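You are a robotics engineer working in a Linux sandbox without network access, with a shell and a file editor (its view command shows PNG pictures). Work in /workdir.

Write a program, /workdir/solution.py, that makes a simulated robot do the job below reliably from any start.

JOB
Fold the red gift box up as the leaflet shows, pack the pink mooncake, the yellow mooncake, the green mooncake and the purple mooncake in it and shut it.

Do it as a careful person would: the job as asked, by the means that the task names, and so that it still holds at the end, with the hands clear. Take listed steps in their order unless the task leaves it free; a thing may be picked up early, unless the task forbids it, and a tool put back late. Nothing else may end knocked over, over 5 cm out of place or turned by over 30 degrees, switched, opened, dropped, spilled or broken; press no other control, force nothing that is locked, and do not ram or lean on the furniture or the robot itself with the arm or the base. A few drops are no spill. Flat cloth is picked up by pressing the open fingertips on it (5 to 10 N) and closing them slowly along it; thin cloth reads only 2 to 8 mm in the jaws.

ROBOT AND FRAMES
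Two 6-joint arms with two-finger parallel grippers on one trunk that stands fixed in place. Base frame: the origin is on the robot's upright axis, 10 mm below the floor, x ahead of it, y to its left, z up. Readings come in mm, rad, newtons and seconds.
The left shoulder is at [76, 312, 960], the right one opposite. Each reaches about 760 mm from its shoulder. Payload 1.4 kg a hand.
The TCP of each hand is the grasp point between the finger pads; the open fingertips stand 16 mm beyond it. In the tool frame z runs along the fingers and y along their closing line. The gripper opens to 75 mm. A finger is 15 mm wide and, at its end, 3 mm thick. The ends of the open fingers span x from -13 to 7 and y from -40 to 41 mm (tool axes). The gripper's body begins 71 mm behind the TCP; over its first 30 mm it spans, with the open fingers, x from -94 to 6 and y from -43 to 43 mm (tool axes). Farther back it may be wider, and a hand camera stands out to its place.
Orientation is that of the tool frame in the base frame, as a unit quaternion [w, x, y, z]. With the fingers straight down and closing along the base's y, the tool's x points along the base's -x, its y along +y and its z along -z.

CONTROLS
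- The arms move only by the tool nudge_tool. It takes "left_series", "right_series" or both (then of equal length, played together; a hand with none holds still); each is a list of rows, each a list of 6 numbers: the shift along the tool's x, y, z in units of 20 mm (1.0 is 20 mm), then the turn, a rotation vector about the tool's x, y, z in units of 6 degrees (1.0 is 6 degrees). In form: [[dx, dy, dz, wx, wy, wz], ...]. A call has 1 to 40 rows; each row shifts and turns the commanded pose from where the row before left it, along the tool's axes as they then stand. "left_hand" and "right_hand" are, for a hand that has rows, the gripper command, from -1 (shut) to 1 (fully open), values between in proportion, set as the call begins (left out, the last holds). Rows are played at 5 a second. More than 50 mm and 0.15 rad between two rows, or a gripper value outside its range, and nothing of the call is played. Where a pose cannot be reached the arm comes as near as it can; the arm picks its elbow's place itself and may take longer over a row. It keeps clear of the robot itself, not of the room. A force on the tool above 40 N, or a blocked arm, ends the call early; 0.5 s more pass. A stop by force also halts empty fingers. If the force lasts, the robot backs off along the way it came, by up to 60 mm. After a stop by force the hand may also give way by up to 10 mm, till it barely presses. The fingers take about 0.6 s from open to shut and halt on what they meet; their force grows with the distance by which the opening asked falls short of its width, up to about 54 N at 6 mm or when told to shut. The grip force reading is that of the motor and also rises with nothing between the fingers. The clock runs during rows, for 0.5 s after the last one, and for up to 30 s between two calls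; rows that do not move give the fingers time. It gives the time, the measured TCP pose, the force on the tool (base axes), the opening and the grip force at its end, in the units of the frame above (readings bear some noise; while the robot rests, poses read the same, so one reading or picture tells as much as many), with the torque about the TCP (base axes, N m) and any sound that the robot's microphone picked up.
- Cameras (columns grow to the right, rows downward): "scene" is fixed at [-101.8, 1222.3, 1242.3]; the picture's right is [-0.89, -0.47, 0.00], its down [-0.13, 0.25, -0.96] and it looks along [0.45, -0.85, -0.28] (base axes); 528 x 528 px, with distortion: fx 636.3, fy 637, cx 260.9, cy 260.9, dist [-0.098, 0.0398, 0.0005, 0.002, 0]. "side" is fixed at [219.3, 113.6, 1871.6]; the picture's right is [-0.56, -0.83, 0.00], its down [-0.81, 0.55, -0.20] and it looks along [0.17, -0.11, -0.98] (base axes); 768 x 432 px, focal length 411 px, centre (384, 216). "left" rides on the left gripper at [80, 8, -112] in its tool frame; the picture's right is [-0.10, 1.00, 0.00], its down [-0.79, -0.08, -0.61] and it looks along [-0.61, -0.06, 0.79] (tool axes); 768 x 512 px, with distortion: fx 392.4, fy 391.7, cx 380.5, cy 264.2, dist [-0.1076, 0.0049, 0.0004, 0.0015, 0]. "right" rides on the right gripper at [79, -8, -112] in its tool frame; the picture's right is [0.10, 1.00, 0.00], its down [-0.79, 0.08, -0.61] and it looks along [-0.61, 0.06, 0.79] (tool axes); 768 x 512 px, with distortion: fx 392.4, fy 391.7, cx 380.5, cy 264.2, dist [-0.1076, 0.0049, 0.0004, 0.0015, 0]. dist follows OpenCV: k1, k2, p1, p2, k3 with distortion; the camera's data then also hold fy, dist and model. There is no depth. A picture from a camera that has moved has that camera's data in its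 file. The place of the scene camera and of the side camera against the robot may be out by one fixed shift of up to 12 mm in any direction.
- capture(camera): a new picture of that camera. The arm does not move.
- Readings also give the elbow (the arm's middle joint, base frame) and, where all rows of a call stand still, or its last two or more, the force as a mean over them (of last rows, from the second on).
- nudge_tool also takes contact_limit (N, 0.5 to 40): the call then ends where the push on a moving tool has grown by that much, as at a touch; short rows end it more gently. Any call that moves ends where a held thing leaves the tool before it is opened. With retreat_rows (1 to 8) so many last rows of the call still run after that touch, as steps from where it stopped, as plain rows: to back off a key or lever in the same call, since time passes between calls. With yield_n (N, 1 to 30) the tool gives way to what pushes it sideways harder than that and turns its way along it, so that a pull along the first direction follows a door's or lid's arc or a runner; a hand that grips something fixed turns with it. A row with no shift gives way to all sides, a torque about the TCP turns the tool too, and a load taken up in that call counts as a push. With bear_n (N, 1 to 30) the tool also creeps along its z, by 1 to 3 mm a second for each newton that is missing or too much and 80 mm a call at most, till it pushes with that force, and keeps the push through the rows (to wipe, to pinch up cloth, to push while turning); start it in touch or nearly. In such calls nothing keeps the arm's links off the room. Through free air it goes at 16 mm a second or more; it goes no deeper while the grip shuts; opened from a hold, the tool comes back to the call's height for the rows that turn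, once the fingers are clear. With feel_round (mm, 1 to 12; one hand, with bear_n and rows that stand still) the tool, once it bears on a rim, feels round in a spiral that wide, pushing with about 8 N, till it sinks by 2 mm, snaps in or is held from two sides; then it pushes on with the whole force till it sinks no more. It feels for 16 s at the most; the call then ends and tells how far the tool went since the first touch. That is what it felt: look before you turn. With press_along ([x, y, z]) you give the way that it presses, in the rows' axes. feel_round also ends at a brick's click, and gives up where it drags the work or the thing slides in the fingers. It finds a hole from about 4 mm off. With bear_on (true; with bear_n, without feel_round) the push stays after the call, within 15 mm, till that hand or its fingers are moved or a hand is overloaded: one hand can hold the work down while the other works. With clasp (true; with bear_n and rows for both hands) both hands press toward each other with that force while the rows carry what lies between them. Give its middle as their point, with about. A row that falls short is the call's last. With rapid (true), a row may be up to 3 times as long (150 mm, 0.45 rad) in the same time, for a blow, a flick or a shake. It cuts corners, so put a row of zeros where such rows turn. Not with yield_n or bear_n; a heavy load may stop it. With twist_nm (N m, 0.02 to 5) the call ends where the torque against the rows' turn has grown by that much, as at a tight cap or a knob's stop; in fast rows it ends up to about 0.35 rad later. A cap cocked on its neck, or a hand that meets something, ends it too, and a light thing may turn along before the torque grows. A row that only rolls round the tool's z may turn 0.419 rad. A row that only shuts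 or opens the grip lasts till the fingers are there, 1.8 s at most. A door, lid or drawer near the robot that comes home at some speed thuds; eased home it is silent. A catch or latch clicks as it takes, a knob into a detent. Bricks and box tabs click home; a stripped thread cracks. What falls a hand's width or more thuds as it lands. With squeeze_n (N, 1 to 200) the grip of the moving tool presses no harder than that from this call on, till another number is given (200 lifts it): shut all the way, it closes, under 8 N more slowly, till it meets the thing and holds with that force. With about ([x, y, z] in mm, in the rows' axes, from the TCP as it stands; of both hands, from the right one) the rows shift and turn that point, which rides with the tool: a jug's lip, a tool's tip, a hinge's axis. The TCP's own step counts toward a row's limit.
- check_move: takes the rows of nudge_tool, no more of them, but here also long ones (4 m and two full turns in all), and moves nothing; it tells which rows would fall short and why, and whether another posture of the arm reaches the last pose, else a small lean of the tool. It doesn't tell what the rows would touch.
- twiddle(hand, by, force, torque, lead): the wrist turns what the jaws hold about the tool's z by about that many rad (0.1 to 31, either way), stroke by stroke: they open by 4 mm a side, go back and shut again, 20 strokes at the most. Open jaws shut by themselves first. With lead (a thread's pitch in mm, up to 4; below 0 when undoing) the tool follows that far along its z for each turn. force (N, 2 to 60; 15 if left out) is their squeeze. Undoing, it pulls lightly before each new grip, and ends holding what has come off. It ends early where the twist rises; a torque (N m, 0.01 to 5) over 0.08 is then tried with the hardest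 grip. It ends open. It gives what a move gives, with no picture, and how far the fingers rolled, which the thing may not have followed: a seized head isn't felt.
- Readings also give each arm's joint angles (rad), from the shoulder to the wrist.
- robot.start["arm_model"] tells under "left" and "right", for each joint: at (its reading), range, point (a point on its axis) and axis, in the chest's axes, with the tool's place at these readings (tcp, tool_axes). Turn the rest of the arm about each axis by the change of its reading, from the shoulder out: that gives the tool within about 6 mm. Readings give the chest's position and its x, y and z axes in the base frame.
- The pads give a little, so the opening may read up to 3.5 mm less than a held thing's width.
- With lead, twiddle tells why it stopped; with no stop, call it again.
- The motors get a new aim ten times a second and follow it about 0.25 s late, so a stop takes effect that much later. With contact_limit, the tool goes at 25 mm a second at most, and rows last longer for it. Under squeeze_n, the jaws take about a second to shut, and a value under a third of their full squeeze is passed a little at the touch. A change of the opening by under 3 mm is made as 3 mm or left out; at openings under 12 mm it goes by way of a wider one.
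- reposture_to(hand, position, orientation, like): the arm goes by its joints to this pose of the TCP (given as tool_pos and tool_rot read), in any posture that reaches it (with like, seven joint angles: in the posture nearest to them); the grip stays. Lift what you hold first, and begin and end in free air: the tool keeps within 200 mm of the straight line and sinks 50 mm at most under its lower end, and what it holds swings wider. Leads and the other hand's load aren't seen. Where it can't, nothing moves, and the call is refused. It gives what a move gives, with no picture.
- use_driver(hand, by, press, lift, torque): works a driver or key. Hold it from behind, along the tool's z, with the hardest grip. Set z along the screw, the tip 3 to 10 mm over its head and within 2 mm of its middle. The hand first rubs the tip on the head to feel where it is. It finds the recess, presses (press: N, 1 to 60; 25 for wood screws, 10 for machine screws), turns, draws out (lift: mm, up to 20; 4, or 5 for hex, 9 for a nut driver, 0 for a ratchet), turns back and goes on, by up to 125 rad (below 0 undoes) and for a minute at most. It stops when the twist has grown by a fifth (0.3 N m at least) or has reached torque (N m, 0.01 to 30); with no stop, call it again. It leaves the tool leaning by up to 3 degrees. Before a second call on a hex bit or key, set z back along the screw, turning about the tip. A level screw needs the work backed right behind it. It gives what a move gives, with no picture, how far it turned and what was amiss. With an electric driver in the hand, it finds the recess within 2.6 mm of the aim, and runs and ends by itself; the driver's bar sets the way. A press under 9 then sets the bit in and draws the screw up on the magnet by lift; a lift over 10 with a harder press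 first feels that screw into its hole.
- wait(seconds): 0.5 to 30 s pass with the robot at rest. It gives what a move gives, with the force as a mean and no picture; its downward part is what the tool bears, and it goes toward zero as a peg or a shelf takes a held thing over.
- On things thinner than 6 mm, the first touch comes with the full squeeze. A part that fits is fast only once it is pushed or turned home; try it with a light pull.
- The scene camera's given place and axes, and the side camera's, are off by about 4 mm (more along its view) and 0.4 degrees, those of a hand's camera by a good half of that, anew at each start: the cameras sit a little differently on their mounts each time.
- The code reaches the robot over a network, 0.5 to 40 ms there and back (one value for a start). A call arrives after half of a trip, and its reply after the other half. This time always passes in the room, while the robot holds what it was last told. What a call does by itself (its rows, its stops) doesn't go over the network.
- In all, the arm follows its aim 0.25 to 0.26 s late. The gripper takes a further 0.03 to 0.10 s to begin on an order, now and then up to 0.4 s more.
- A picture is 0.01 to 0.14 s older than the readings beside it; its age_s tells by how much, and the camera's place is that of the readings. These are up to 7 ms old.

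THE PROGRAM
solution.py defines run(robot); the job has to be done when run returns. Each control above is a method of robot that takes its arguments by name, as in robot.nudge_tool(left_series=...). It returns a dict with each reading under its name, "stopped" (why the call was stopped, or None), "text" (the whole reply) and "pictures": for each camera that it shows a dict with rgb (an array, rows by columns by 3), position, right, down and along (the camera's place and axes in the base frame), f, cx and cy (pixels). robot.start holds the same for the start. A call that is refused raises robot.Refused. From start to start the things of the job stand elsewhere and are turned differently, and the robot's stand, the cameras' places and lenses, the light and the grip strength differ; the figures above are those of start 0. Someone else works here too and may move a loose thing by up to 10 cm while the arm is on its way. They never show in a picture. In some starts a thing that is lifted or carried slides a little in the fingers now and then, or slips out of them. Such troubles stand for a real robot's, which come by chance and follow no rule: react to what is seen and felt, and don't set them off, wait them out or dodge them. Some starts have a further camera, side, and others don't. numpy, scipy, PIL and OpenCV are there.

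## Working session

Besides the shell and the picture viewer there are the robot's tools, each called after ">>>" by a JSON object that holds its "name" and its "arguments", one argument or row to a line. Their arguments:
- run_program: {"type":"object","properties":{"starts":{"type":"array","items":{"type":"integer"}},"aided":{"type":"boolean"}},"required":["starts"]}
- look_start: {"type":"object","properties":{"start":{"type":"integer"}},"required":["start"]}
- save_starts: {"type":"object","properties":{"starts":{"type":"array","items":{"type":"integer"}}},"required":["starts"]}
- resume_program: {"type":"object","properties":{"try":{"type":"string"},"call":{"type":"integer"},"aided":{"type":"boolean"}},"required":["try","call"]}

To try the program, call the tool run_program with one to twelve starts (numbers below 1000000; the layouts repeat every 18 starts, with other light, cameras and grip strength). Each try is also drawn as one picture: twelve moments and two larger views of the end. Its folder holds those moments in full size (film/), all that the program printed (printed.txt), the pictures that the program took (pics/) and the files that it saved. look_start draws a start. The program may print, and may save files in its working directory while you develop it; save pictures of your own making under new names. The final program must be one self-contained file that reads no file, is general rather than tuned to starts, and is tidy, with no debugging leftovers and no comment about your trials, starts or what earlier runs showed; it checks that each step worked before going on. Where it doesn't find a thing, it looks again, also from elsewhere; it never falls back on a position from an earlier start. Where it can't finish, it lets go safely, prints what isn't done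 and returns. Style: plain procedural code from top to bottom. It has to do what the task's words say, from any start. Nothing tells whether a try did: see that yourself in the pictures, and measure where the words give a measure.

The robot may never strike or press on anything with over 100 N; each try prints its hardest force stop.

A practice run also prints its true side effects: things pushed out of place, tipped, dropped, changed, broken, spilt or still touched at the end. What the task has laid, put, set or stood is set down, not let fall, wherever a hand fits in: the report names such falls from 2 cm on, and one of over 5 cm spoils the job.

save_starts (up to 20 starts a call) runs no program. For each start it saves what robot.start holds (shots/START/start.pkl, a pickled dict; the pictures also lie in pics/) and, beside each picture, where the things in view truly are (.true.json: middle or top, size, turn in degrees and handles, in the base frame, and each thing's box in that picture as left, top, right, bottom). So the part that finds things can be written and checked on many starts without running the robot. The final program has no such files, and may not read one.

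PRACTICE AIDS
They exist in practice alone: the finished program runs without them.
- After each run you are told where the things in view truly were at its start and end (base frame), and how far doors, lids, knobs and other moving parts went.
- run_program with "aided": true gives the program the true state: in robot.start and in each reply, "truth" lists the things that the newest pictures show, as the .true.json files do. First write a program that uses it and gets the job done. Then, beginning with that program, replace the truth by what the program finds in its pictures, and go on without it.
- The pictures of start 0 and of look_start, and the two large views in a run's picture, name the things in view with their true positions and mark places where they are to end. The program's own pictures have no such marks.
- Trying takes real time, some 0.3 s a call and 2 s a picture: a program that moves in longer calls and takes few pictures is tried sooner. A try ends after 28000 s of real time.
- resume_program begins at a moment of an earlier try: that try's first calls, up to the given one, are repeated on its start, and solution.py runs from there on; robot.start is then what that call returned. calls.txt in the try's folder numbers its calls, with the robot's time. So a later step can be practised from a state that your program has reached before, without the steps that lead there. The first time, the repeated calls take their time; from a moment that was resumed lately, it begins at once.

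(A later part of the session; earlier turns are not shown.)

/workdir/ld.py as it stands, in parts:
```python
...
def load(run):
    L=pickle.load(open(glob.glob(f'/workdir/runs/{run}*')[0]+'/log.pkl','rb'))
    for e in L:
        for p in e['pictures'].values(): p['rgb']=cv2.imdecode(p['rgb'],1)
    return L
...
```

```bash
cd /workdir && cat src/c_steps.py src/d_pack.py src/e_lid.py; cat exp/h2.py; cat mk.py; cat o
```

```text
# ---------------------------------------------------------------- getting ready

UP = np.array([0.0, 0.0, 1.0])
FREE = np.zeros(3)


def park(robot, hands, **options):
    move(robot, {hand: [(np.array([230, -430 * SIDE[hand], 960]), DOWN, FREE)] for hand in hands}, speed=220, **options)


def calibrate(robot, hand):
    free = np.r_[BOX, 20:62]
    for view in (((150, -20, 170), (0, 10, 10)), ((60, 0, 150), (50, 10, 10)), ((60, 80, 110), (10, 15, 25)),
                 ((130, 40, 70), (-30, 45, 0)), ((170, 0, 60), (0, 5, 10)), ((40, -50, 80), (90, 25, 0)),
                 ((50, 0, 70), (80, 10, 20)), ((60, 0, 60), (0, 20, 15))):
        if joints_for(hand, *box_pose(hand, *view))[1] > 0.03:
            go(robot, hand, view, speed=220, rest=0.2, gap=0)
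            shot = photograph(robot, hand)
            state, spread = fit([shot], free)
            if agreement(shot, state)[0] > 0.8:
                accept(free, state, spread)
    go(robot, hand, ((120, 0, 150), (0, 20, 15)), speed=220)
    park(robot, [hand])


def reach(hand, goals):
    return min(joints_for(hand, *box_pose(hand, *goal))[1] for goal in goals)


def hold(robot, hand, u, v, attitude, push=(0, 0, -20), gap=0):
    go(robot, hand, ((u + 20, v - 30, 110), attitude), ((u, v - 15, 65), attitude), ((u, v, 15), attitude), gap=gap, speed=200, rest=0.2)
    go(robot, hand, ((u, v, 1), attitude), speed=35)
    move(robot, {hand: [shifted(hand, where(hand), push=push)]}, lead=0)


def let_go(robot, hand, shift=(20, 0, 100)):
    pose = where(hand)
    move(robot, {hand: [shifted(hand, pose, way) for way in (3 * UP, 12 * UP, shift)]})


def curl(robot, hand, edge, inward, length, attitude, roll, squeeze):
    """Bend up a flap that lies flat: one finger pins the card past its crease, the other lifts its edge.

    attitude(a) is the hand's attitude when it has rolled by a degrees over the pinning finger.
    """
    inward, gap = np.array([*inward, 0.0]), min(75, length + 19)
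    middle, push = [*edge, 0] + (gap / 2 - 5.5) * inward, -(6 + 1.1 * squeeze) * UP
    along = shifted(hand, where(hand), push=inward)[2]
    go(robot, hand, (middle + 70 * UP, attitude(-2)), (middle + 14 * UP, attitude(-2)), gap=gap, rest=0.4)
    middle[:2] += (middle - in_box(hand))[:2] * 0.5
    go(robot, hand, (middle - UP, attitude(-2)), speed=30)
    middle = in_box(hand) * [1, 1, 0] + UP
    go(robot, hand, (middle, attitude(-3.5), push))
    for level in np.arange(-2.6, 1.5, 0.7):
        go(robot, hand, (middle, attitude(level), push))
        if np.cross(along, UP) @ arms[hand]["torque"] > -0.1:
            break
    go(robot, hand, (middle, attitude(level), push), gap=0, squeeze_n=squeeze, rest=0.6)
    pin = middle + (gap / 2 + 4) * inward
    for a in np.linspace(3, roll, int(roll / 7) + 1):
        push = push + 0.5 * (np.interp(a, (8, 16), (3, 5)) + along @ arms[hand]["force"]) * inward
        goal = pin + (arms[hand]["gap"] / 2 + 4) * (sin(a + 2) * UP - cos(a + 2) * inward), attitude(a), push - a / 10 * UP
        if arms[hand]["gap"] < length - 4 or reach(hand, [goal]) < 0.02:
            break
        go(robot, hand, goal, rest=1.6 * (a == roll))
    move(robot, {hand: [(*aim_of(hand), -10 * UP)]}, gap=min(75, arms[hand]["gap"] + 6), squeeze_n=200)
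    let_go(robot, hand, 50 * UP - 25 * inward)


def drag(robot, x, y, heading):
    """Slide the blank over the table under a fingertip of each hand."""
    swing, start = wrap(heading - belief[3]), belief[:3].copy()
    def way(hand, share, height=0.0, push=0.0):
        spot = lambda t: start + t * (np.r_[x, y, start[2]] - start) + turn("z", swing * (t - 0.5)) @ [0, -108 * SIDE[hand], 0]
        ahead = spot(share + 0.01) - spot(share)
        tool = turn("x", 35 * SIDE[hand]) @ turn("z", 90 * SIDE[hand]) @ DOWN
        return spot(share) + sole(tool) + (CARD + height) * UP, tool, push * (0.45 * ahead / (np.linalg.norm(ahead) + 1e-6) - UP)
    move(robot, {hand: [way(hand, 0, 120), way(hand, 0, 14)] for hand in HANDS}, gap=0, rest=0.2)
    move(robot, {hand: [way(hand, 0, -2), (*way(hand, 0)[:2], -9 * UP)] for hand in HANDS}, speed=35)
    move(robot, {hand: [way(hand, share, 0, 9) for share in np.linspace(0, 1, 7)] for hand in HANDS}, speed=70)
    move(robot, {hand: [(*where(hand), -8 * UP), (*way(hand, 1, 4),), way(hand, 1, 120)] for hand in HANDS})


def on_panel(hand, panel, spot, angles, clear=0.0):
    """A spot just outside a panel, and the way that folds it, with creases at these angles (mirrored box frame)."""
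    state = belief.copy()
    state[BOX] = 0
    state[[FOLD[name] for name in angles]] = list(angles.values())
    rotation, shift = panel_frames(state)[panel]
    mirror = np.array([SIDE[hand], 1, 1])
    return np.maximum((rotation @ (mirror * [*spot, -clear]) + shift) * mirror, (-999, -999, 0.5)), rotation[:, 2] * mirror


def front_wall(robot, hand):
    name, attitude = "front wall", (90, 25, 20)
    for _ in range(3):
        refresh()
        if angle(name) < 14:
            curl(robot, hand, (45, -122.7), (0, 1), 58.7, lambda a: (90, 3, -a), *((12, 10) if angle(name) < 1 else (35, 15)))
    refresh()
    if angle(name) < 10: return
    def edge(a, force):
        return on_panel(hand, name, (55, -122.7), {name: a})[0] + [0, 0, -12], attitude, (0, force, 0)
    def face(a, force):
        place, normal = on_panel(hand, name, (55, -110), {name: a}, 4)
        return place, (90, 30, np.interp(a, (80, 140), (20, 5))), normal * force
    go(robot, hand, ((55, -135, 60), attitude), gap=0)
    hold(robot, OTHER[hand], 42, 15, (90, 40, 0), (0, -1, -24))
    start = max(angle(name), 14)
    go(robot, hand, (edge(start, 0)[0] + [0, -10, 12], attitude), rest=0.4)
    go(robot, hand, (edge(start, 0)[0] + [0, -8, 2], attitude), edge(start + 2, 2), edge(start + 4, 5), speed=35)
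    go(robot, hand, *[edge(a, 5) for a in (30, 40, 55, 70)], *[face(a, 5.5) for a in (85, 100, 115, 130, 150)], speed=60, rest=4)
    go(robot, hand, *[face(a, 0) for a in (125, 100, 75, 60)], ((55, -105, 90), attitude), speed=100)
    let_go(robot, OTHER[hand], (100, 0, 120))


def back_wall(robot, hand):
    refresh()
    rake = next((r for r in (15, 25, 35) if reach(hand, [((88, 195, 24), (0, -40, r)), ((93, 195, 0), (0, 0, r))]) > 0.08), 42)
    say('rake', rake)
    curl(robot, hand, (126.6, 195), (-1, 0), 49, lambda a: (0, -a, rake), 36, 12)
    refresh()
    wing, name = hand + " lid wing", "back wall"
    if angle(wing) < 15: return
    def fork(a, force):
        place, normal = on_panel(hand, "lid", (80, 190), {name: a}, 1)
        return np.maximum(place, (0, 0, 4)), (0.8 * a, 67, np.interp(a, (0, 50), (10, 0))), normal * force, 37.5
    def behind(a, force, u=35):
        place, normal = on_panel(hand, "lid", (u, 180), {name: a, "lid": 0}, 7)
        return place, (0, np.interp(a, (90, 160), (70, 35)), 0), normal * force
    go(robot, hand, ((160, 190, 50), (0, 67, 10), FREE, 37.5), gap=75)
    hold(robot, OTHER[hand], 45, -25, (90, 42, 10), (0, 0, -24))
    go(robot, hand, ((150, 190, 14), (0, 67, 10), FREE, 37.5), rest=.4)
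    go(robot, hand, ((135, 190, 4), (0, 67, 10), FREE, 37.5), fork(0, 0), speed=35)
    snap(robot, 'scene', hand)
    go(robot, hand, *[fork(a, 3) for a in (5, 15, 30, 45, 60, 80, 100)], speed=80)
    snap(robot, 'scene', hand)
    go(robot, hand, fork(75, 0), fork(50, 0))
    move(robot, {hand: [shifted(hand, aim_of(hand), (80, -15, 20))]})
    let_go(robot, OTHER[hand], (80, 0, 60))
    refresh()
    start = angle(name) - 6
    go(robot, hand, behind(start, 0, 150), gap=0)
    hold(robot, OTHER[hand], 135, -18, (25, 50, 0), (0, 0, -24))
    go(robot, hand, behind(start, 0, 55), *[behind(a, 2.5) for a in (60, 90, 115, 135, 150)], speed=100, rest=4)
    snap(robot, 'scene', hand)
    go(robot, hand, *[behind(a, 0) for a in (125, 95, 70)], behind(70, 0, 170))
    let_go(robot, OTHER[hand], (60, 0, 120))


def press_crease(robot, hand, face):
    """Press a wall that is bent far inward until its ears give a little, so that it springs back to upright."""
    go(robot, hand, face(140, 8), rest=0.2, speed=60)
    first = in_box(hand)[2]
    for force in np.arange(11, 25, 1.5):
        go(robot, hand, face(132 + force, force), rest=0.2)
        if in_box(hand)[2] < first - 6:
            break
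    robot.wait(seconds=5)


def set_back(robot, hand):
    name = "back wall"
    def face(a, force, down=0, v=104, u=50):
        place, normal = on_panel(hand, name, (u, v), {name: a}, 5)
        return place, (0, np.interp(a, (100, 140), (68, 42)), 0), normal * force - down * UP
    start = angle(name) - 10
    go(robot, hand, face(90, 0, 0, 180, 190), face(start, 0, 0, 180, 160), gap=0)
    hold(robot, OTHER[hand], 135, -18, (25, 50, 0), (0, 0, -24))
    go(robot, hand, face(start, 0, 0, 180), face(90, 1.5, 0, 180), face(112, 2, 0, 178), speed=100)
    go(robot, hand, face(114, 1.5, 3, 170), face(125, 2, 4, 130), face(135, 2, 5, 110), speed=60)
    press_crease(robot, hand, lambda a, force: face(a, 3, force - 2))
    go(robot, hand, face(138, 2, 3), face(115, 0, 0, 125), face(95, 0, 0, 150), face(75, 0, 0, 170), face(75, 0, 0, 180, 170), speed=100)
    let_go(robot, OTHER[hand], (60, 0, 120))


def set_front(robot, hand):
    name = "front wall"
    def face(a, force, down=0):
        place, normal = on_panel(hand, name, (50, -104), {name: a}, 4)
        return place, (90, 32, np.interp(a, (80, 140), (22, 10))), normal * force - down * UP
    away = (75, -115, 90), (90, 32, 22)
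    go(robot, hand, away, gap=0)
    hold(robot, OTHER[hand], 45, 17, (90, 40, 0), (0, 0, -24), 20)
    go(robot, hand, face(angle(name) - 18, 0), rest=0.2)
    go(robot, hand, face(100, 1.5), face(120, 3), face(135, 5), speed=60)
    press_crease(robot, hand, face)
    go(robot, hand, face(138, 5), *[face(a, 0) for a in (120, 95, 65)], away, speed=100)
    let_go(robot, OTHER[hand], (80, -10, 100))


def between(a, marks, values):
    """Interpolate between tuples."""
    return np.array([np.interp(a, marks, column) for column in zip(*values)])


def clasp(robot, hand, u=35):
    """Take the upright front wall between the jaws."""
    attitude = (90, 36, 0)
    v = on_panel(hand, "front wall", (u, -115), {})[0][1]
    go(robot, hand, ((u + 30, v - 10, 130), attitude), ((u, v, 70), attitude), gap=45, speed=200, rest=0.2)
    go(robot, hand, ((u, -65, 30), attitude), speed=70)
    go(robot, hand, ((u, -64, 30), attitude), gap=0, squeeze_n=25, rest=1.0)
    belief[FOLD["front wall"]] = 90


def unclasp(robot, hand):
    pose = where(hand)
    move(robot, {hand: [shifted(hand, pose, 2 * UP)]})
    move(robot, {hand: [shifted(hand, pose, 2 * UP)]}, gap=45, squeeze_n=200, rest=0.2)
    move(robot, {hand: [shifted(hand, pose, way) for way in (55 * UP, (60, -15, 100))]})


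def carry(robot, hand, x, y, heading):
    """Slide the clasped box to a place."""
    place, tool = aim_of(hand)
    swing = turn("z", wrap(heading - belief[3]))
    move(robot, {hand: [([x, y, belief[2]] + swing @ (place - belief[:3]), swing @ tool, FREE)]}, speed=70, rest=0.2)
    belief[[0, 1, 3]] = x, y, heading


def ear_goal(hand, end, a, force=0.0):
    name = f"{hand} {end} ear"
    place, normal = on_panel(hand, name, (126, 83 if end == "back" else -83), {name: a}, 6)
    return place, between(a, (55, 142), ((0, 59, 0), (-25, 52, 42) if end == 'back' else (-12, 53, 20))), normal * force


def bear_down(robot, hand, force=15):
    move(robot, {hand: [shifted(hand, where(hand), push=-force * UP)]}, lead=0)


def ear(robot, hand, end):
    start = ear_goal(hand, end, angle(f"{hand} {end} ear"))[0][1]
    start += (start - 64 * np.sign(start)) * 0.5 + 16 * np.sign(start)
    go(robot, hand, ((215, start, 80), (0, 60, 0)), gap=0)
    go(robot, hand, ((185, start, 32), (0, 60, 0)), ((122, start, 23), (0, 60, 0)), speed=100, rest=0.2)
    go(robot, hand, *[ear_goal(hand, end, a, 1.2) for a in (-10, 10, 30, 55, 80, 104, 125, 146)], speed=60, rest=3)
    go(robot, hand, *[ear_goal(hand, end, a) for a in (120, 90, 55)], speed=100)
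    move(robot, {hand: [shifted(hand, aim_of(hand), (60, 0, 20))]})


def right_back_wall(robot, hand):
    def face(a, force, u=45):
        place, normal = on_panel(hand, "back wall", (u, 175), {"back wall": a}, 7)
        return place, (0, 66, 0), normal * force
    start = angle("back wall") - 12
    go(robot, hand, ((200, 70, 150), (0, 60, 0)), face(start, 0, 160), face(start, 0), gap=0)
    go(robot, hand, face(88 + angle('lid') / 2, 0.5), speed=30, rest=1)
    go(robot, hand, face(80, 0), face(80, 0, 160), ((200, 70, 150), (0, 60, 0)), speed=100)


def outer_wall(robot, hand):
    name, other = hand + " outer wall", OTHER[hand]
    def fork(a, force):
        place, normal = on_panel(hand, name, (155, -22), {name: a}, 2)
        return np.maximum(place, (0, -99, 6)), between(a, (0, 90), ((0, 67, 0), (0, 55, 20))), normal * force, 37.5
    held = aim_of(other)
    go(robot, hand, ((235, -22, 60), (0, 67, 0), FREE, 37.5), gap=75)
    move(robot, {other: [shifted(other, held, 42 * UP)]}, speed=80)
    go(robot, hand, ((226, -22, 14), (0, 67, 0), FREE, 37.5), speed=60, rest=0.2)
    go(robot, hand, ((218, -22, 6), (0, 67, 0), FREE, 37.5), fork(0, 0), speed=50)
    move(robot, {other: [shifted(other, held)], hand: [box_pose(hand, *fork(6, 1))]}, speed=40)
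    bear_down(robot, other)
    go(robot, hand, *[fork(a, 3) for a in (15, 30, 45, 60, 75, 90, 100)], speed=60, rest=2)
    snap(robot, 'scene', hand)
    go(robot, hand, fork(70, 0), fork(35, 0), *[((230, -22, z), (0, 60, 10), FREE, 37.5) for z in (40, 90)], speed=100)


def inner_wall(robot, hand):
    other, clicks = OTHER[hand], notes["clicks"]
    def tip(u, z, lean, push=FREE):
        return (u, 5, z), (0, lean, 32), push, -27
    move(robot, {other: [hinged(where(other), -64, 0, 2, -15 * UP)]})
    go(robot, hand, tip(215, 110, 55), tip(205, 65, 55), gap=52)
    go(robot, hand, tip(160, 55, 55), tip(125, 80, 45, (-1, 0, .5)), tip(93, 90, 32, (-2, 0, 0)), speed=70)
    go(robot, hand, tip(76, 88, 22, (-3.5, 0, -1.5)), tip(60, 78, 14, (-2, 0, -3.5)), tip(54, 61, 8, (0, 0, -5)), speed=40)
    go(robot, hand, tip(54, 42, 5, (0, 0, -4)), tip(60, 26, 3, (0, 0, -3)), ((86, 5, 20), (0, 0, 28)), speed=40)
    grip(robot, hand, 26)
    go(robot, hand, ((82, 0, 4), (0, 3, 22)), speed=40)
    for _ in range(8):
        grip(robot, hand, 0, 45, 1.2)
        grip(robot, hand, 0, 4, 1.2)
        if arms[hand]["gap"] < 11:
            break
    for force in (0, 7, 14, 19, 24, 29):
        if notes["clicks"] >= clicks + 2:
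            break
        go(robot, hand, ((84.5, 24 + 0.6 * force, 12 + 0.5 * force), (0, 0, 50 + 0.2 * force), -force * UP), speed=40, rest=0.2)
    move(robot, {hand: [shifted(hand, where(hand), 2 * UP)]})
    grip(robot, hand, 40)
    go(robot, hand, ((86, 0, 80), (0, 0, 35)), ((150, -20, 130), (0, 20, 20)))


def lean_lid_back(robot, hand):
    def face(a, force):
        place, normal = on_panel(hand, "lid", (35, 215), {"lid": a}, -5)
        return place, (0, 35, 52), -normal * force
    start = angle("lid") + 14
    go(robot, hand, ((150, 0, 160), (0, 35, 40)), face(start, 0), gap=0)
    go(robot, hand, face(-15, 2), face(-45, 2), speed=70, rest=2)
    go(robot, hand, face(-20, 0), face(5, 0), ((150, 0, 160), (0, 35, 40)), speed=100)


# ---------------------------------------------------------------- the mooncakes

def over(x, y, yaw, tilt, height):
    """A goal for a hand that holds a mooncake this high above the table."""
    return np.array([x, y, belief[2] + 8 + height]), turn("z", yaw) @ turn("y", -tilt) @ DOWN, FREE


def take_cake(robot, hand, x, y, yaw, tilt):
    move(robot, {hand: [over(x, y, yaw, tilt, 130), over(x, y, yaw, tilt, 40)]}, gap=70, speed=200, rest=0.2)
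    move(robot, {hand: [over(x, y, yaw, tilt, 2)]}, speed=50, rest=0.2)
    grip(robot, hand, 0, 4, 2.4)
    snap(robot, hand)
    move(robot, {hand: [over(x, y, yaw, tilt, 110)]})


def pack_cake(robot, hand, u, v, tilt):
    go(robot, hand, ((u + 90, -20, 110), (0, 0, tilt)), ((u, min(v, 10), 85), (0, 0, tilt)), ((u, v, 42), (0, 0, tilt)), rest=0.2)
    snap(robot, hand)
    go(robot, hand, ((u, v, 7), (0, 0, tilt)), speed=35, rest=0.2)
    grip(robot, hand, 54)
    go(robot, hand, ((u, v - 5, 42), (0, 0, tilt)), speed=70)
    go(robot, hand, ((u, min(v, 10), 85), (0, 0, tilt)), ((u + 90, -20, 120), (0, 0, tilt)))


# ---------------------------------------------------------------- the lid

def on_flap(hand, panel, spot, slant, angles, back=0.0):
    """A goal with one of the lid's flaps between the jaws, the fingers slanting inward from above."""
    state, s = belief.copy(), SIDE[hand]
    state[[FOLD[name] for name in angles]] = list(angles.values())
    rotation, shift = panel_frames(state)[panel]
    along, across = np.array([-s * sin(slant), -cos(slant), 0]), np.array([s * cos(slant), -sin(slant), 0])
    return rotation @ ([s * spot[0], spot[1], 0] - back * along) + shift, rotation @ np.array([across, np.cross(along, across), along]).T, FREE


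def twist_flap(robot, hand, name, spot, slant, stages):
    def flap(lid, a, back=0.0):
        return on_flap(hand, name, spot, slant, {"lid": lid, name: a}, back)
    def meet(back):
        return flap(angle("lid"), angle(name), back)[0], *flap(max(angle("lid"), 0), angle(name))[1:]
    move(robot, {hand: [box_pose(hand, (220, 0, 170), (60, 40, 10)), meet(60), meet(35)]}, gap=40, rest=0.2)
    move(robot, {hand: [meet(0)]}, speed=70)
    grip(robot, hand, 0, 25, 1.2)
    move(robot, {hand: [flap(*stage) for stage in stages]}, speed=70, rest=3)
    snap(robot, 'scene')
    lid, a = stages[-1]
    move(robot, {hand: [flap(lid, 0.8 * a), flap(lid / 2, 0.58 * a)]}, speed=70)
    grip(robot, hand, 25)
    move(robot, {hand: [flap(lid / 2, 0.58 * a, 50), box_pose(hand, (200, -20, 180), (40, 40, 20))]})


def lid_wing(robot, hand):
    twist_flap(robot, hand, hand + " lid wing", (108, 203), 55, [(6, a) for a in (20, 40, 60, 80, 100)])


def tuck_flap(robot, hand):
    twist_flap(robot, hand, "tuck flap", (45, 266), 68, [(0, 15), (-6, 35), (-12, 55), (-16, 75), (-18, 95)])


def set_wing(robot, hand, gap):
    def jaws(u, ahead, force=0.0):
        return on_panel(hand, "lid", (u, 185), {}, -ahead)[0], (90, 77, 0), (-force, 0, 0)
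    go(robot, hand, ((220, 30, 150), (80, 60, 0)), jaws(120, 5), gap=46, rest=0.2)
    go(robot, hand, jaws(95, 5, 1), jaws(70, 7, 3), jaws(54, 6, 2), speed=50)
    grip(robot, hand, 0, 12, 3)
    snap(robot, hand)
    go(robot, hand, jaws(54, 28), gap=75, squeeze_n=200, speed=25)
    go(robot, hand, jaws(125, 28), ((220, 30, 150), (80, 60, 0)), speed=100)


def shut_lid(robot, hand):
    other = OTHER[hand]
    def on_tuck(lid, a, radius, force=0.0, down=0.0, clear=4):
        place, normal = on_panel(hand, "tuck flap", (-8, 246.3 + radius), {"lid": lid, "tuck flap": a}, clear)
        attitude = between(lid + a, (37, 75, 105, 132, 175), ((40, 35, 15), (30, 28, 15), (15, 20, 22), (5, 15, 33), (0, 10, 47)))
        return place, attitude, force * normal - down * UP
    lid, a = angle("lid"), angle("tuck flap")
    go(robot, other, ((200, 100, 120), (0, 50, 0)), ((110, 95, 40), (0, 52, 0)), gap=0)
    go(robot, hand, ((150, 20, 240), (50, 40, 15)), on_tuck(lid, a, 42, 0, 0, 24), gap=0, rest=0.2)
    go(robot, hand, on_tuck(lid, a, 32), *[on_tuck(b, a + 12, 32, 2) for b in (10, 25, 40)], speed=50)
    go(robot, other, ((5, 80, 14), (8, 52, 0)), rest=0.2, speed=100)
    go(robot, other, ((0, 75, 1), (8, 52, 0)), speed=35)
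    bear_down(robot, other, 12)
    go(robot, hand, *[on_tuck(*stage) for stage in ((45, 78, 35, 3.5), (50, 98, 35, 5), (55, 112, 33, 5.5, 1), (64, 112, 30, 5.5, 2.5),
                                                    (72, 108, 27, 5.5, 3), (77, 103, 24, 5, 3))], speed=35, rest=2)
    snap(robot, 'scene', hand)
    go(robot, hand, on_tuck(77, 98, 22, 1, 1), on_tuck(77, 98, 18, 0, 0, 12), ((0, -62, 110), (0, 10, 35)), ((0, -40, 108), (0, 10, 25)), speed=50)
    go(robot, hand, ((0, -45, 63), (0, 10, 25), -3 * UP), ((0, -45, 61), (0, 10, 25), -8 * UP), speed=35, rest=5)
    go(robot, hand, ((0, -45, 66), (0, 10, 25)), ((0, -45, 100), (0, 10, 25)), speed=35)
    let_go(robot, other, (100, 20, 40))
    go(robot, HANDS, ((200, -50, 140), (60, 40, 10)))
def main(robot):
    refresh(); D['split']=['shut_lid']
    shut_lid(robot,'right')
    robot.wait(seconds=20)
    snap(robot,'right','scene')
import sys,pickle,glob,zlib
# mk.py exp [run call]
def source(exp): return ''.join(open(f).read() for f in sorted(glob.glob('/workdir/src/*.py')))+open(f'/workdir/exp/{exp}.py').read()
if __name__=='__main__':
    s=source(sys.argv[1]);S=[]
    for r,c in zip(sys.argv[2::2],sys.argv[3::2]):
        L=pickle.load(open(glob.glob(f'runs/{r}*')[0]+'/log.pkl','rb'))
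        e=[e for e in L if e['n']==int(c)][-1];p=[e for e in L if e['n']<=int(c) and 'left_tool_pos' in e][-1]
        S.append((list(p['left_tool_pos'])+list(p['right_tool_pos']),zlib.compress(e['saved'])))
    if S: s+='\nSAVED=%r\n'%S
    open('solution.py','w').write(s)
#!/bin/bash
# o [run] [grep -v pattern]
r=${1:--}; [ "$r" = - ] && r=$(ls runs | tail -1 | cut -c1-3)
for d in runs/$r*; do echo "== $d"; grep -Ev "${2:-calibra|park}" $d/out.txt | cut -c1-200; done
```

```bash
cd /workdir; cat cl.py; cat fl.py; cat tl.py; cat m.py; ls runs | tail -5; ls runs/072_start2 runs/072_start2/*/ | head -60
```

```text
"""clearance checks for design"""
import numpy as np,glob,itertools
from scipy.spatial import ConvexHull
exec(''.join(open(f).read() for f in sorted(glob.glob('/workdir/src/[a-y]*.py'))))
belief[20:]=0;np.set_printoptions(precision=2,suppress=True,linewidth=170)
def _pts(o):
    o=np.array(o,float);e=np.vstack([np.linspace(a,b,int(np.linalg.norm(b-a)/5)+2) for a,b in zip(o,np.roll(o,1,0))])
    g=np.array([(u,v) for u in np.arange(o[:,0].min(),o[:,0].max(),9) for v in np.arange(o[:,1].min(),o[:,1].max(),9) if cv2.pointPolygonTest(np.float32(o),(u,v),True)>3]).reshape(-1,2)
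    p=np.vstack([e,g]);return np.c_[p,np.zeros(len(p))]
PT={n:_pts(p[3]) for n,p in PANELS.items()}
def slab(L): return np.array([(x,y,z) for z,x0,x1,t in L for x in(x0,x1) for y in(0,t)],float)
FING=[slab([(-12,-15,6,4.5),(-28,-32,6,8)]),slab([(-28,-32,6,8),(-38,-45,6,12)]),slab([(-38,-45,6,12),(-61,-95,6,22),(-70,-95,6,24)])]
BODY=[corners((-95,6),(-45,45),(-71,-105)),corners((-78,-10),(-34,34),(-100,-182)),corners((70,102),(-16,16),(-126,-156)),corners((-10,80),(-6,6),(-140,-155))]
EQ=lambda v:np.unique(ConvexHull(v).equations.round(4),axis=0)
FE=[EQ(v) for v in FING];BE=[EQ(v) for v in BODY]
ZT=[999]
def sh(n): return ''.join(w[0] for w in n.split()).upper()
def cloud(ang,skip=()):
    if isinstance(ang,list): c=[cloud(a) for a in ang];return np.vstack([x[0] for x in c]),np.concatenate([x[1] for x in c])
    st=belief.copy()
    for n in CREASES: st[FOLD[n]]=ang.get(sh(n),0)
    if 'T' in ang: st[TILT]=ang['T']
    F=panel_frames(st);N=[n for n in F if sh(n) not in skip]
    return np.vstack([PT[n]@F[n][0].T+F[n][1] for n in N]),np.concatenate([[sh(n)]*len(PT[n]) for n in N])
def spheres(hand,p,R):
    q=inverse(hand,p,R)[0];W=p+R@[-44,0,-182.3];B=turn('z',SIDE[hand]*np.degrees(q[0]));pit=q[1]+q[2]+q[3]-np.pi
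    f=B@[np.cos(pit),0,-np.sin(pit)];u=B@[np.sin(pit),0,np.cos(pit)];J4=W+74*u
    E=np.array([60,-300*SIDE[hand],960])+B@[20+264*np.sin(q[1]),0,264*np.cos(q[1])]
    return np.array([W,W+45*f,W+45*f+40*u,J4,J4*.8+E*.2,J4*.6+E*.4]),np.array([38,40,36,48,42,42])
def verts(hand,goal,gap):
    p,R,_=box_pose(hand,*goal);V=np.vstack([(v+[0,gap/2,0])*[1,s,1] for v in FING for s in(1,-1)]+BODY);return V@R.T+p
def dense(hand,goal,gap):
    p,R,_=box_pose(hand,*goal);P=[]
    for v in [(v+[0,gap/2,0])*[1,s,1] for v in FING for s in(1,-1)]+BODY:
        P+=[np.linspace(a,b,5) for a,b in itertools.combinations(v,2)]
    c,r=spheres(hand,p,R);d=np.array([x for x in itertools.product((-1,0,1),repeat=3) if any(x)]);d=d/np.linalg.norm(d,axis=1)[:,None]
    return np.vstack([np.unique(np.vstack(P).round(),axis=0)@R.T+p]+[a+b*d for a,b in zip(c,r)])
def clear(hand,goal,C,gap=0,bonus={},touch={}):
    """min clearance (mm), what, reach margin. touch: extra allowance for fingers only"""
    p,R,_=box_pose(hand,*goal);P,N=C;L=(P-p)@R;A=np.c_[L[:,0],abs(L[:,1])-gap/2,L[:,2]]
    df=np.min([(A@e[:,:3].T+e[:,3]).max(1) for e in FE],0)
    for k,b in touch.items(): df=df+b*(N==k)*(P[:,2]<belief[2]+ZT[0])
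    c,r=spheres(hand,p,R);ds=[df]+[(L@e[:,:3].T+e[:,3]).max(1) for e in BE]+[(np.linalg.norm(P[:,None]-c,axis=2)-r).min(1)]
    o=[(d.min(),k+'~'+N[d.argmin()]) for d,k in zip(ds,('fing','body','neck','cam','stalk','wrist'))]
    V=verts(hand,goal,gap);o.append((V[np.r_[8:24,32:len(V)],2].min()-belief[2]+4,'table'))
    def chest(V,r=0): return (np.maximum(V[:,0]-155,V[:,2]-878)-r).min()
    def post(V,r=0): return (np.hypot(V[:,0]-70,abs(V[:,1])-300)-60-r).min()
    o.append((min(chest(V),chest(c,r),post(V),post(c,r))-10,'chest'))
    return (*min(o),joints_for(hand,p,R)[1])
def best(hand,place,ang,poses,gap=0,jaw=0,touch={},grid=None,other=None,top=3,cap=18):
    grid=grid or (range(-60,151,15),range(-20,71,10),range(-30,61,10));S={a:(99,'') for a in itertools.product(*grid)}
    for ps in poses:
        belief[:4]=ps[0],ps[1],740,ps[2];C=cloud(ang)
        if other: d=dense(OTHER[hand],*other);C=np.vstack([C[0],d]),np.r_[C[1],['hand']*len(d)]
        for a in list(S):
            g=(place,a,FREE,jaw);m=joints_for(hand,*box_pose(hand,*g))[1]
            if m<0: del S[a];continue
            d,w,m=clear(hand,g,C,gap,touch=touch);S[a]=min(S[a],(round(d),w),(round(m*150),'reach'))
            if S[a][0]<-15: del S[a]
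    return sorted(S.items(),key=lambda x:-x[1][0])[:top]
def path(hand,items,poses,gap=0,touch={},other=None):
    for g,ang in items:
        r=[]
        for ps in poses:
            belief[:4]=ps[0],ps[1],740,ps[2];C=cloud(ang)
            if other: d=dense(OTHER[hand],*other);C=np.vstack([C[0],d]),np.r_[C[1],['hand']*len(d)]
            r.append(clear(hand,g,C,gap,touch=touch))
        print(np.round(g[0]),np.round(g[1]),'%.0f %s'%min(r)[:2],'m%.2f'%min(x[2] for x in r))
from cl import *
import cl
def on_flap(hand, panel, spot, slant, angles):
    state = belief.copy()
    for n in CREASES: state[FOLD[n]]=angles.get(sh(n),0)
    rotation, shift = panel_frames(state)[panel]
    s=SIDE[hand]
    along, camera = np.array([-s*sin(slant), -cos(slant), 0]), np.array([s*cos(slant), -sin(slant), 0])
    return rotation @ [s*spot[0], spot[1], 0] + shift, rotation @ np.array([camera, np.cross(along, camera), along]).T, FREE
bp=cl.box_pose
cl.box_pose=lambda hand,*g: g if np.shape(g[1])==(3,3) else bp(hand,*g)
B=dict(FW=89,BW=89,RFE=90,RBE=90,LFE=90,LBE=90,ROW=90,LOW=90,RWT=82,LWT=82,RIW=98,LIW=98)
if __name__=='__main__':
  for ps in [(412,0,-90),(380,0,-90),(430,-120,-105),(430,120,-75)]:
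    belief[:4]=ps[0],ps[1],740,ps[2]
    print(ps)
    for L in(-10,10):
     for sl in (45,60,75):
      o=[]
      for W in (0,45,95):
        a=dict(B,L=L,RLW=W);g=on_flap('right','right lid wing',(110,205),sl,a);o.append('%3.0f %-9s %5.2f'%clear('right',g,cloud(a,skip=['RLW']),3))
      print(' wing',L,sl,*o)
    for L in(-10,10):
     for sl in (45,60,75,90):
      o=[]
      for W in (0,50,100):
        a=dict(B,L=L,RLW=50,TF=W);g=on_flap('right','tuck flap',(45,266),sl,a);o.append('%3.0f %-9s %5.2f'%clear('right',g,cloud(a,skip=['TF']),3))
      print(' tuck',L,sl,*o)
import sys,pickle,glob
# tl.py run from to names...
L=pickle.load(open(glob.glob(f'runs/{sys.argv[1]}*')[0]+'/log.pkl','rb'))
sh=lambda n:''.join(w[0] for w in n.replace('red gift box ','').split()).upper()
for e in L:
    if int(sys.argv[2])<=e['n']<=int(sys.argv[3]):
        T={sh(t['name']):t for t in e.get('truth') or []}
        print(e['n'],e.get('left_finger_gap'),e.get('left_gripper_force'),e.get('right_finger_gap'),e.get('right_gripper_force'),*[f"{k}={T[k].get('now',T[k].get('centre'))}" for k in sys.argv[4:] if k in T])
import sys,glob,cv2,numpy as np,os
# m.py [run] [filter] [cols] [height] [from] [to]
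a=sys.argv[1:]+[None]*6
run=sorted(glob.glob('runs/*'))[-1] if a[0] in(None,'-') else sorted(glob.glob(f'runs/{a[0]}*'))[-1]
fs=[f for f in sorted(glob.glob(run+'/pics/*.png')) if '/000_' not in f and any(k in os.path.basename(f) for k in (a[1] or '_').split(','))]
fs=fs[int(a[4] or 0):int(a[5] or 999)]
H=int(a[3] or 400);W=int(H*1.3);C=int(a[2] or 3);ims=[]
for f in fs:
    im=cv2.imread(f);s=min(H/im.shape[0],W/im.shape[1]);im=cv2.resize(im,None,fx=s,fy=s,interpolation=cv2.INTER_AREA)
    o=np.zeros((H,W,3),np.uint8);o[:im.shape[0],:im.shape[1]]=im[:H,:W];cv2.putText(o,os.path.basename(f)[:-4],(3,15),0,.55,(0,255,255),2);ims.append(o)
while len(ims)%C: ims.append(ims[0]*0)
cv2.imwrite('v/m.png',np.vstack([np.hstack(ims[i:i+C]) for i in range(0,len(ims),C)]));print(run,len(fs))
068_start2
069_start2
070_start2
071_start2
072_start2
runs/072_start2:
calls.txt
film
film.png
log.pkl
out.txt
pics
printed.txt
solution.py

runs/072_start2/film/:
00_702s.png
01_702s.png
02_740s.png
03_740s.png
04_780s.png
05_780s.png
06_786s.png
07_786s.png
08_826s.png
09_826s.png
10_826s.png
11_826s.png

runs/072_start2/pics/:
499_scene.json
499_scene.png
500_right.json
500_right.png
512_right.json
512_right.png
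513_scene.json
513_scene.png
```

```bash
cd /workdir && ./o 072 | sed -E 's/[GPY]M=[^ ]* //g'; python3 - <<'E'
import json
for t in json.load(open('shots/2/pics/000_scene.true.json')) if False else []: print(t)
import glob
print(glob.glob('shots/2/*'), glob.glob('shots/2/pics/*'))
E
```

```text
== runs/072_start2
410 move l(200 100 120)e(3 0 -3)F(-2 -4 0) BL=767,77,879/-86 BW=90 FW=90 L=-2 LBE=90 LFE=90 LIW=98 LLW=98 LOW=90 LWT=81 RBE=90 RFE=90 RGB=417,-10,
411 move l(110 95 40)e(2 -3 2)F(0 0 1)   
412 move r(150 20 240)e(-2 -3 0)F(0 -1 -2)   
413 move r(-8 52 230)e(-1 -4 -1)F(2 -4 -1)   
414 move r(-8 46 208)e(1 -2 -3)F(-2 3 0)   
415 move r(-8 13 196)e(1 -5 -7)F(-2 3 3) L=14 TF=52  
416 move r(-8 -21 178)e(3 0 -5)F(-1 4 2) L=26 TF=54  
417 move r(-8 -48 152)e(4 1 -4)F(-1 2 2) L=40  
418 shut_li l(5 80 14)e(-1 -2 2)F(1 -2 2) TF=57  
419 shut_li l(0 75 1)e(0 0 3)F(0 0 1)   
420 bear_do l(0 75 4)e(6 1 -13)F(0 3 10)   
421 move r(-8 -56 131)e(5 -2 -6)F(-1 1 2) L=48 TF=66  
422 move r(-8 -53 111)e(6 -3 -2)F(1 -4 6) L=54 TF=80  
423 move r(-8 -49 99)e(6 -6 -4)F(1 -6 4) L=57 RGB=420,-10,747/-91 TF=98  
424 move r(-8 -54 84)e(8 12 0)F(1 0 2) L=26 TF=63  
425 move r(-8 -58 71)e(9 13 1)F(1 0 2) TF=60  
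426 move r(-8 -61 63)e(9 12 0)F(0 0 1)   
429 move r(-8 -63 66)e(6 4 -4)F(-2 1 -1) TF=56  
430 move r(-8 -70 70)e(1 3 0)F(-2 2 0)   
431 move r(0 -62 110)e(-3 1 0)F(0 -1 -1)   
432 move r(0 -40 108)e(-2 -4 1)F(2 -3 1) L=16 TF=84  
433 move r(0 -45 63)e(2 -7 3)F(0 -6 8) L=28 TF=111  
434 move r(0 -45 61)e(4 -7 1)F(2 -7 14)  
435 move r(0 -45 66)e(3 -5 -3)F(1 -2 -1)   
436 move r(0 -45 100)e(-1 -2 -3)F(-1 -2 0) L=19 TF=90  
437 let_go l(107 95 31)e(1 2 -6)F(0 -2 1)   
438 shut_li l(200 -50 140)e(-2 0 2)F(0 2 1) r(200 -50 140)e(2 0 -4)F(-1 -3 -1)  
END t=0 BL=767,77,879/-86 BW=91 FW=90 L=20 LBE=90 LFE=90 LIW=98 LLW=97 LOW=90 LWT=81 RBE=90 RFE=90 RGB=420,-11,747/-90 RIW=98 RLW=98 ROW=90 RWT=82
['shots/2/start.pkl', 'shots/2/pics'] ['shots/2/pics/000_scene.png', 'shots/2/pics/000_left.json', 'shots/2/pics/000_left.png', 'shots/2/pics/000_side.true.json', 'shots/2/pics/000_scene.json', 'shots/2/pics/000_scene.true.json', 'shots/2/pics/000_right.true.json', 'shots/2/pics/000_right.png', 'shots/2/pics/000_left.true.json', 'shots/2/pics/000_side.json', 'shots/2/pics/000_right.json', 'shots/2/pics/000_side.png']
```

```bash
cd /workdir && python3 - <<'E'
import json
for t in json.load(open('shots/2/pics/000_side.true.json')): print(t)
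E
```

```text
time_s
things
```

View /workdir/runs/072_start2/film.png

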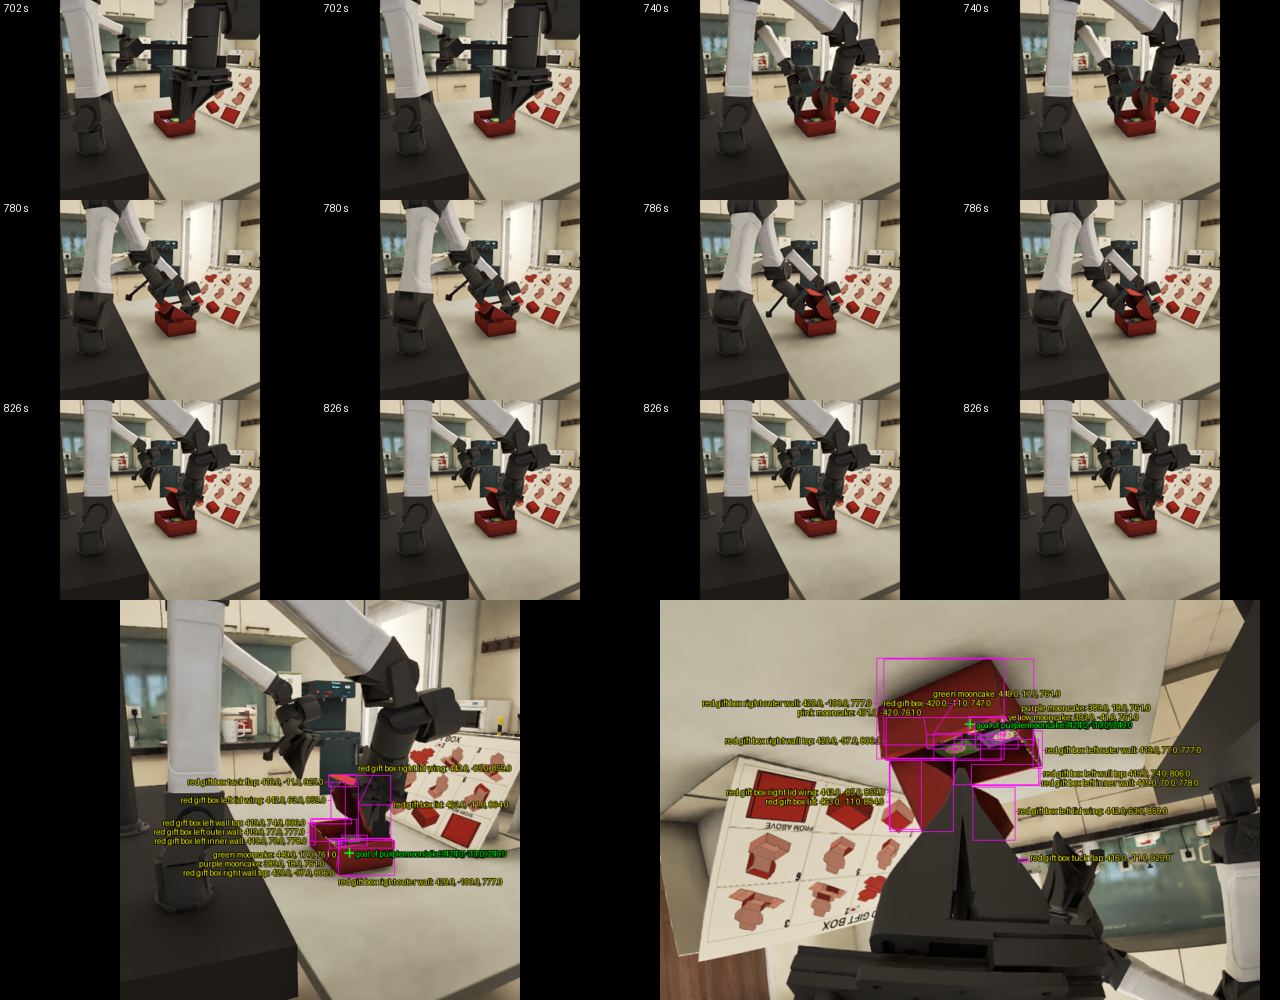

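```bash
cd /workdir && python3 - <<'E'
import json
for t in json.load(open('shots/2/pics/000_side.true.json'))['things']:
    if any(k in t['name'] for k in ('tuck','box lid','right lid','pink','leaf')) or t['name']=='red gift box': print(t)
E
cat runs/072_start2/printed.txt | tail; python3 tl.py 072 417 426 L TF RLW LLW FW BW
```

```text
{'name': 'red gift box', 'centre': [308.0, 19.0, 747.0], 'size': [176.0, 128.0, 3.0], 'yaw': -83.0, 'tilt': 0, 'foot_top_z': [746.0, 749.0], 'box': [381, 254, 439, 297]}
{'name': 'pink mooncake', 'centre': [507.0, -232.0, 758.0], 'size': [48.0, 48.0, 24.0], 'yaw': -104.0, 'tilt': 0, 'foot_top_z': [746.0, 770.0]}
417 0.0 37.3 0.0 38.0 L=39.7 TF=55.9 RLW=97.8 LLW=97.5 FW=90.1 BW=91.3
418 0.0 37.1 0.0 37.7 L=39.5 TF=56.8 RLW=97.8 LLW=97.5 BW=91.3
419 0.0 37.8 0.0 38.0 L=39.5 TF=56.8 RLW=97.8 LLW=97.5 BW=91.3
420 0.0 37.1 0.0 38.1 L=39.5 TF=56.8 RLW=97.8 LLW=97.5 BW=91.3
421 0.0 37.2 0.0 38.1 L=48.4 TF=65.8 RLW=97.8 LLW=97.5 FW=90.1 BW=91.3
422 0.0 36.9 0.0 38.1 L=53.8 TF=79.6 RLW=97.8 LLW=97.5 FW=90.1 BW=91.3
423 0.0 37.1 0.0 37.8 L=56.7 TF=98.0 RLW=97.8 LLW=97.4 FW=90.1 BW=91.3
424 0.0 36.7 0.0 38.1 L=26.2 TF=62.7 RLW=97.7 LLW=97.4 FW=90.1 BW=91.1
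425 0.0 37.2 0.0 37.2 L=25.7 TF=60.5 RLW=97.7 LLW=97.4 FW=90.1 BW=91.1
426 0.0 37.3 0.0 38.0 L=25.9 TF=59.2 RLW=97.7 FW=90.1 BW=91.1
```

```bash
cd /workdir && python3 - <<'E'
import cv2
im=cv2.imread('runs/072_start2/pics/512_right.png'); im=cv2.rotate(im,cv2.ROTATE_180)
cv2.imwrite('v/a.png',cv2.resize(im[30:330,420:768],None,fx=3,fy=3,interpolation=cv2.INTER_CUBIC))
E
ls v | head -80
```

```text
a.png
a0.png
a1.png
b.png
m.png
s.png
scene.png
side0.png
side1.png
```

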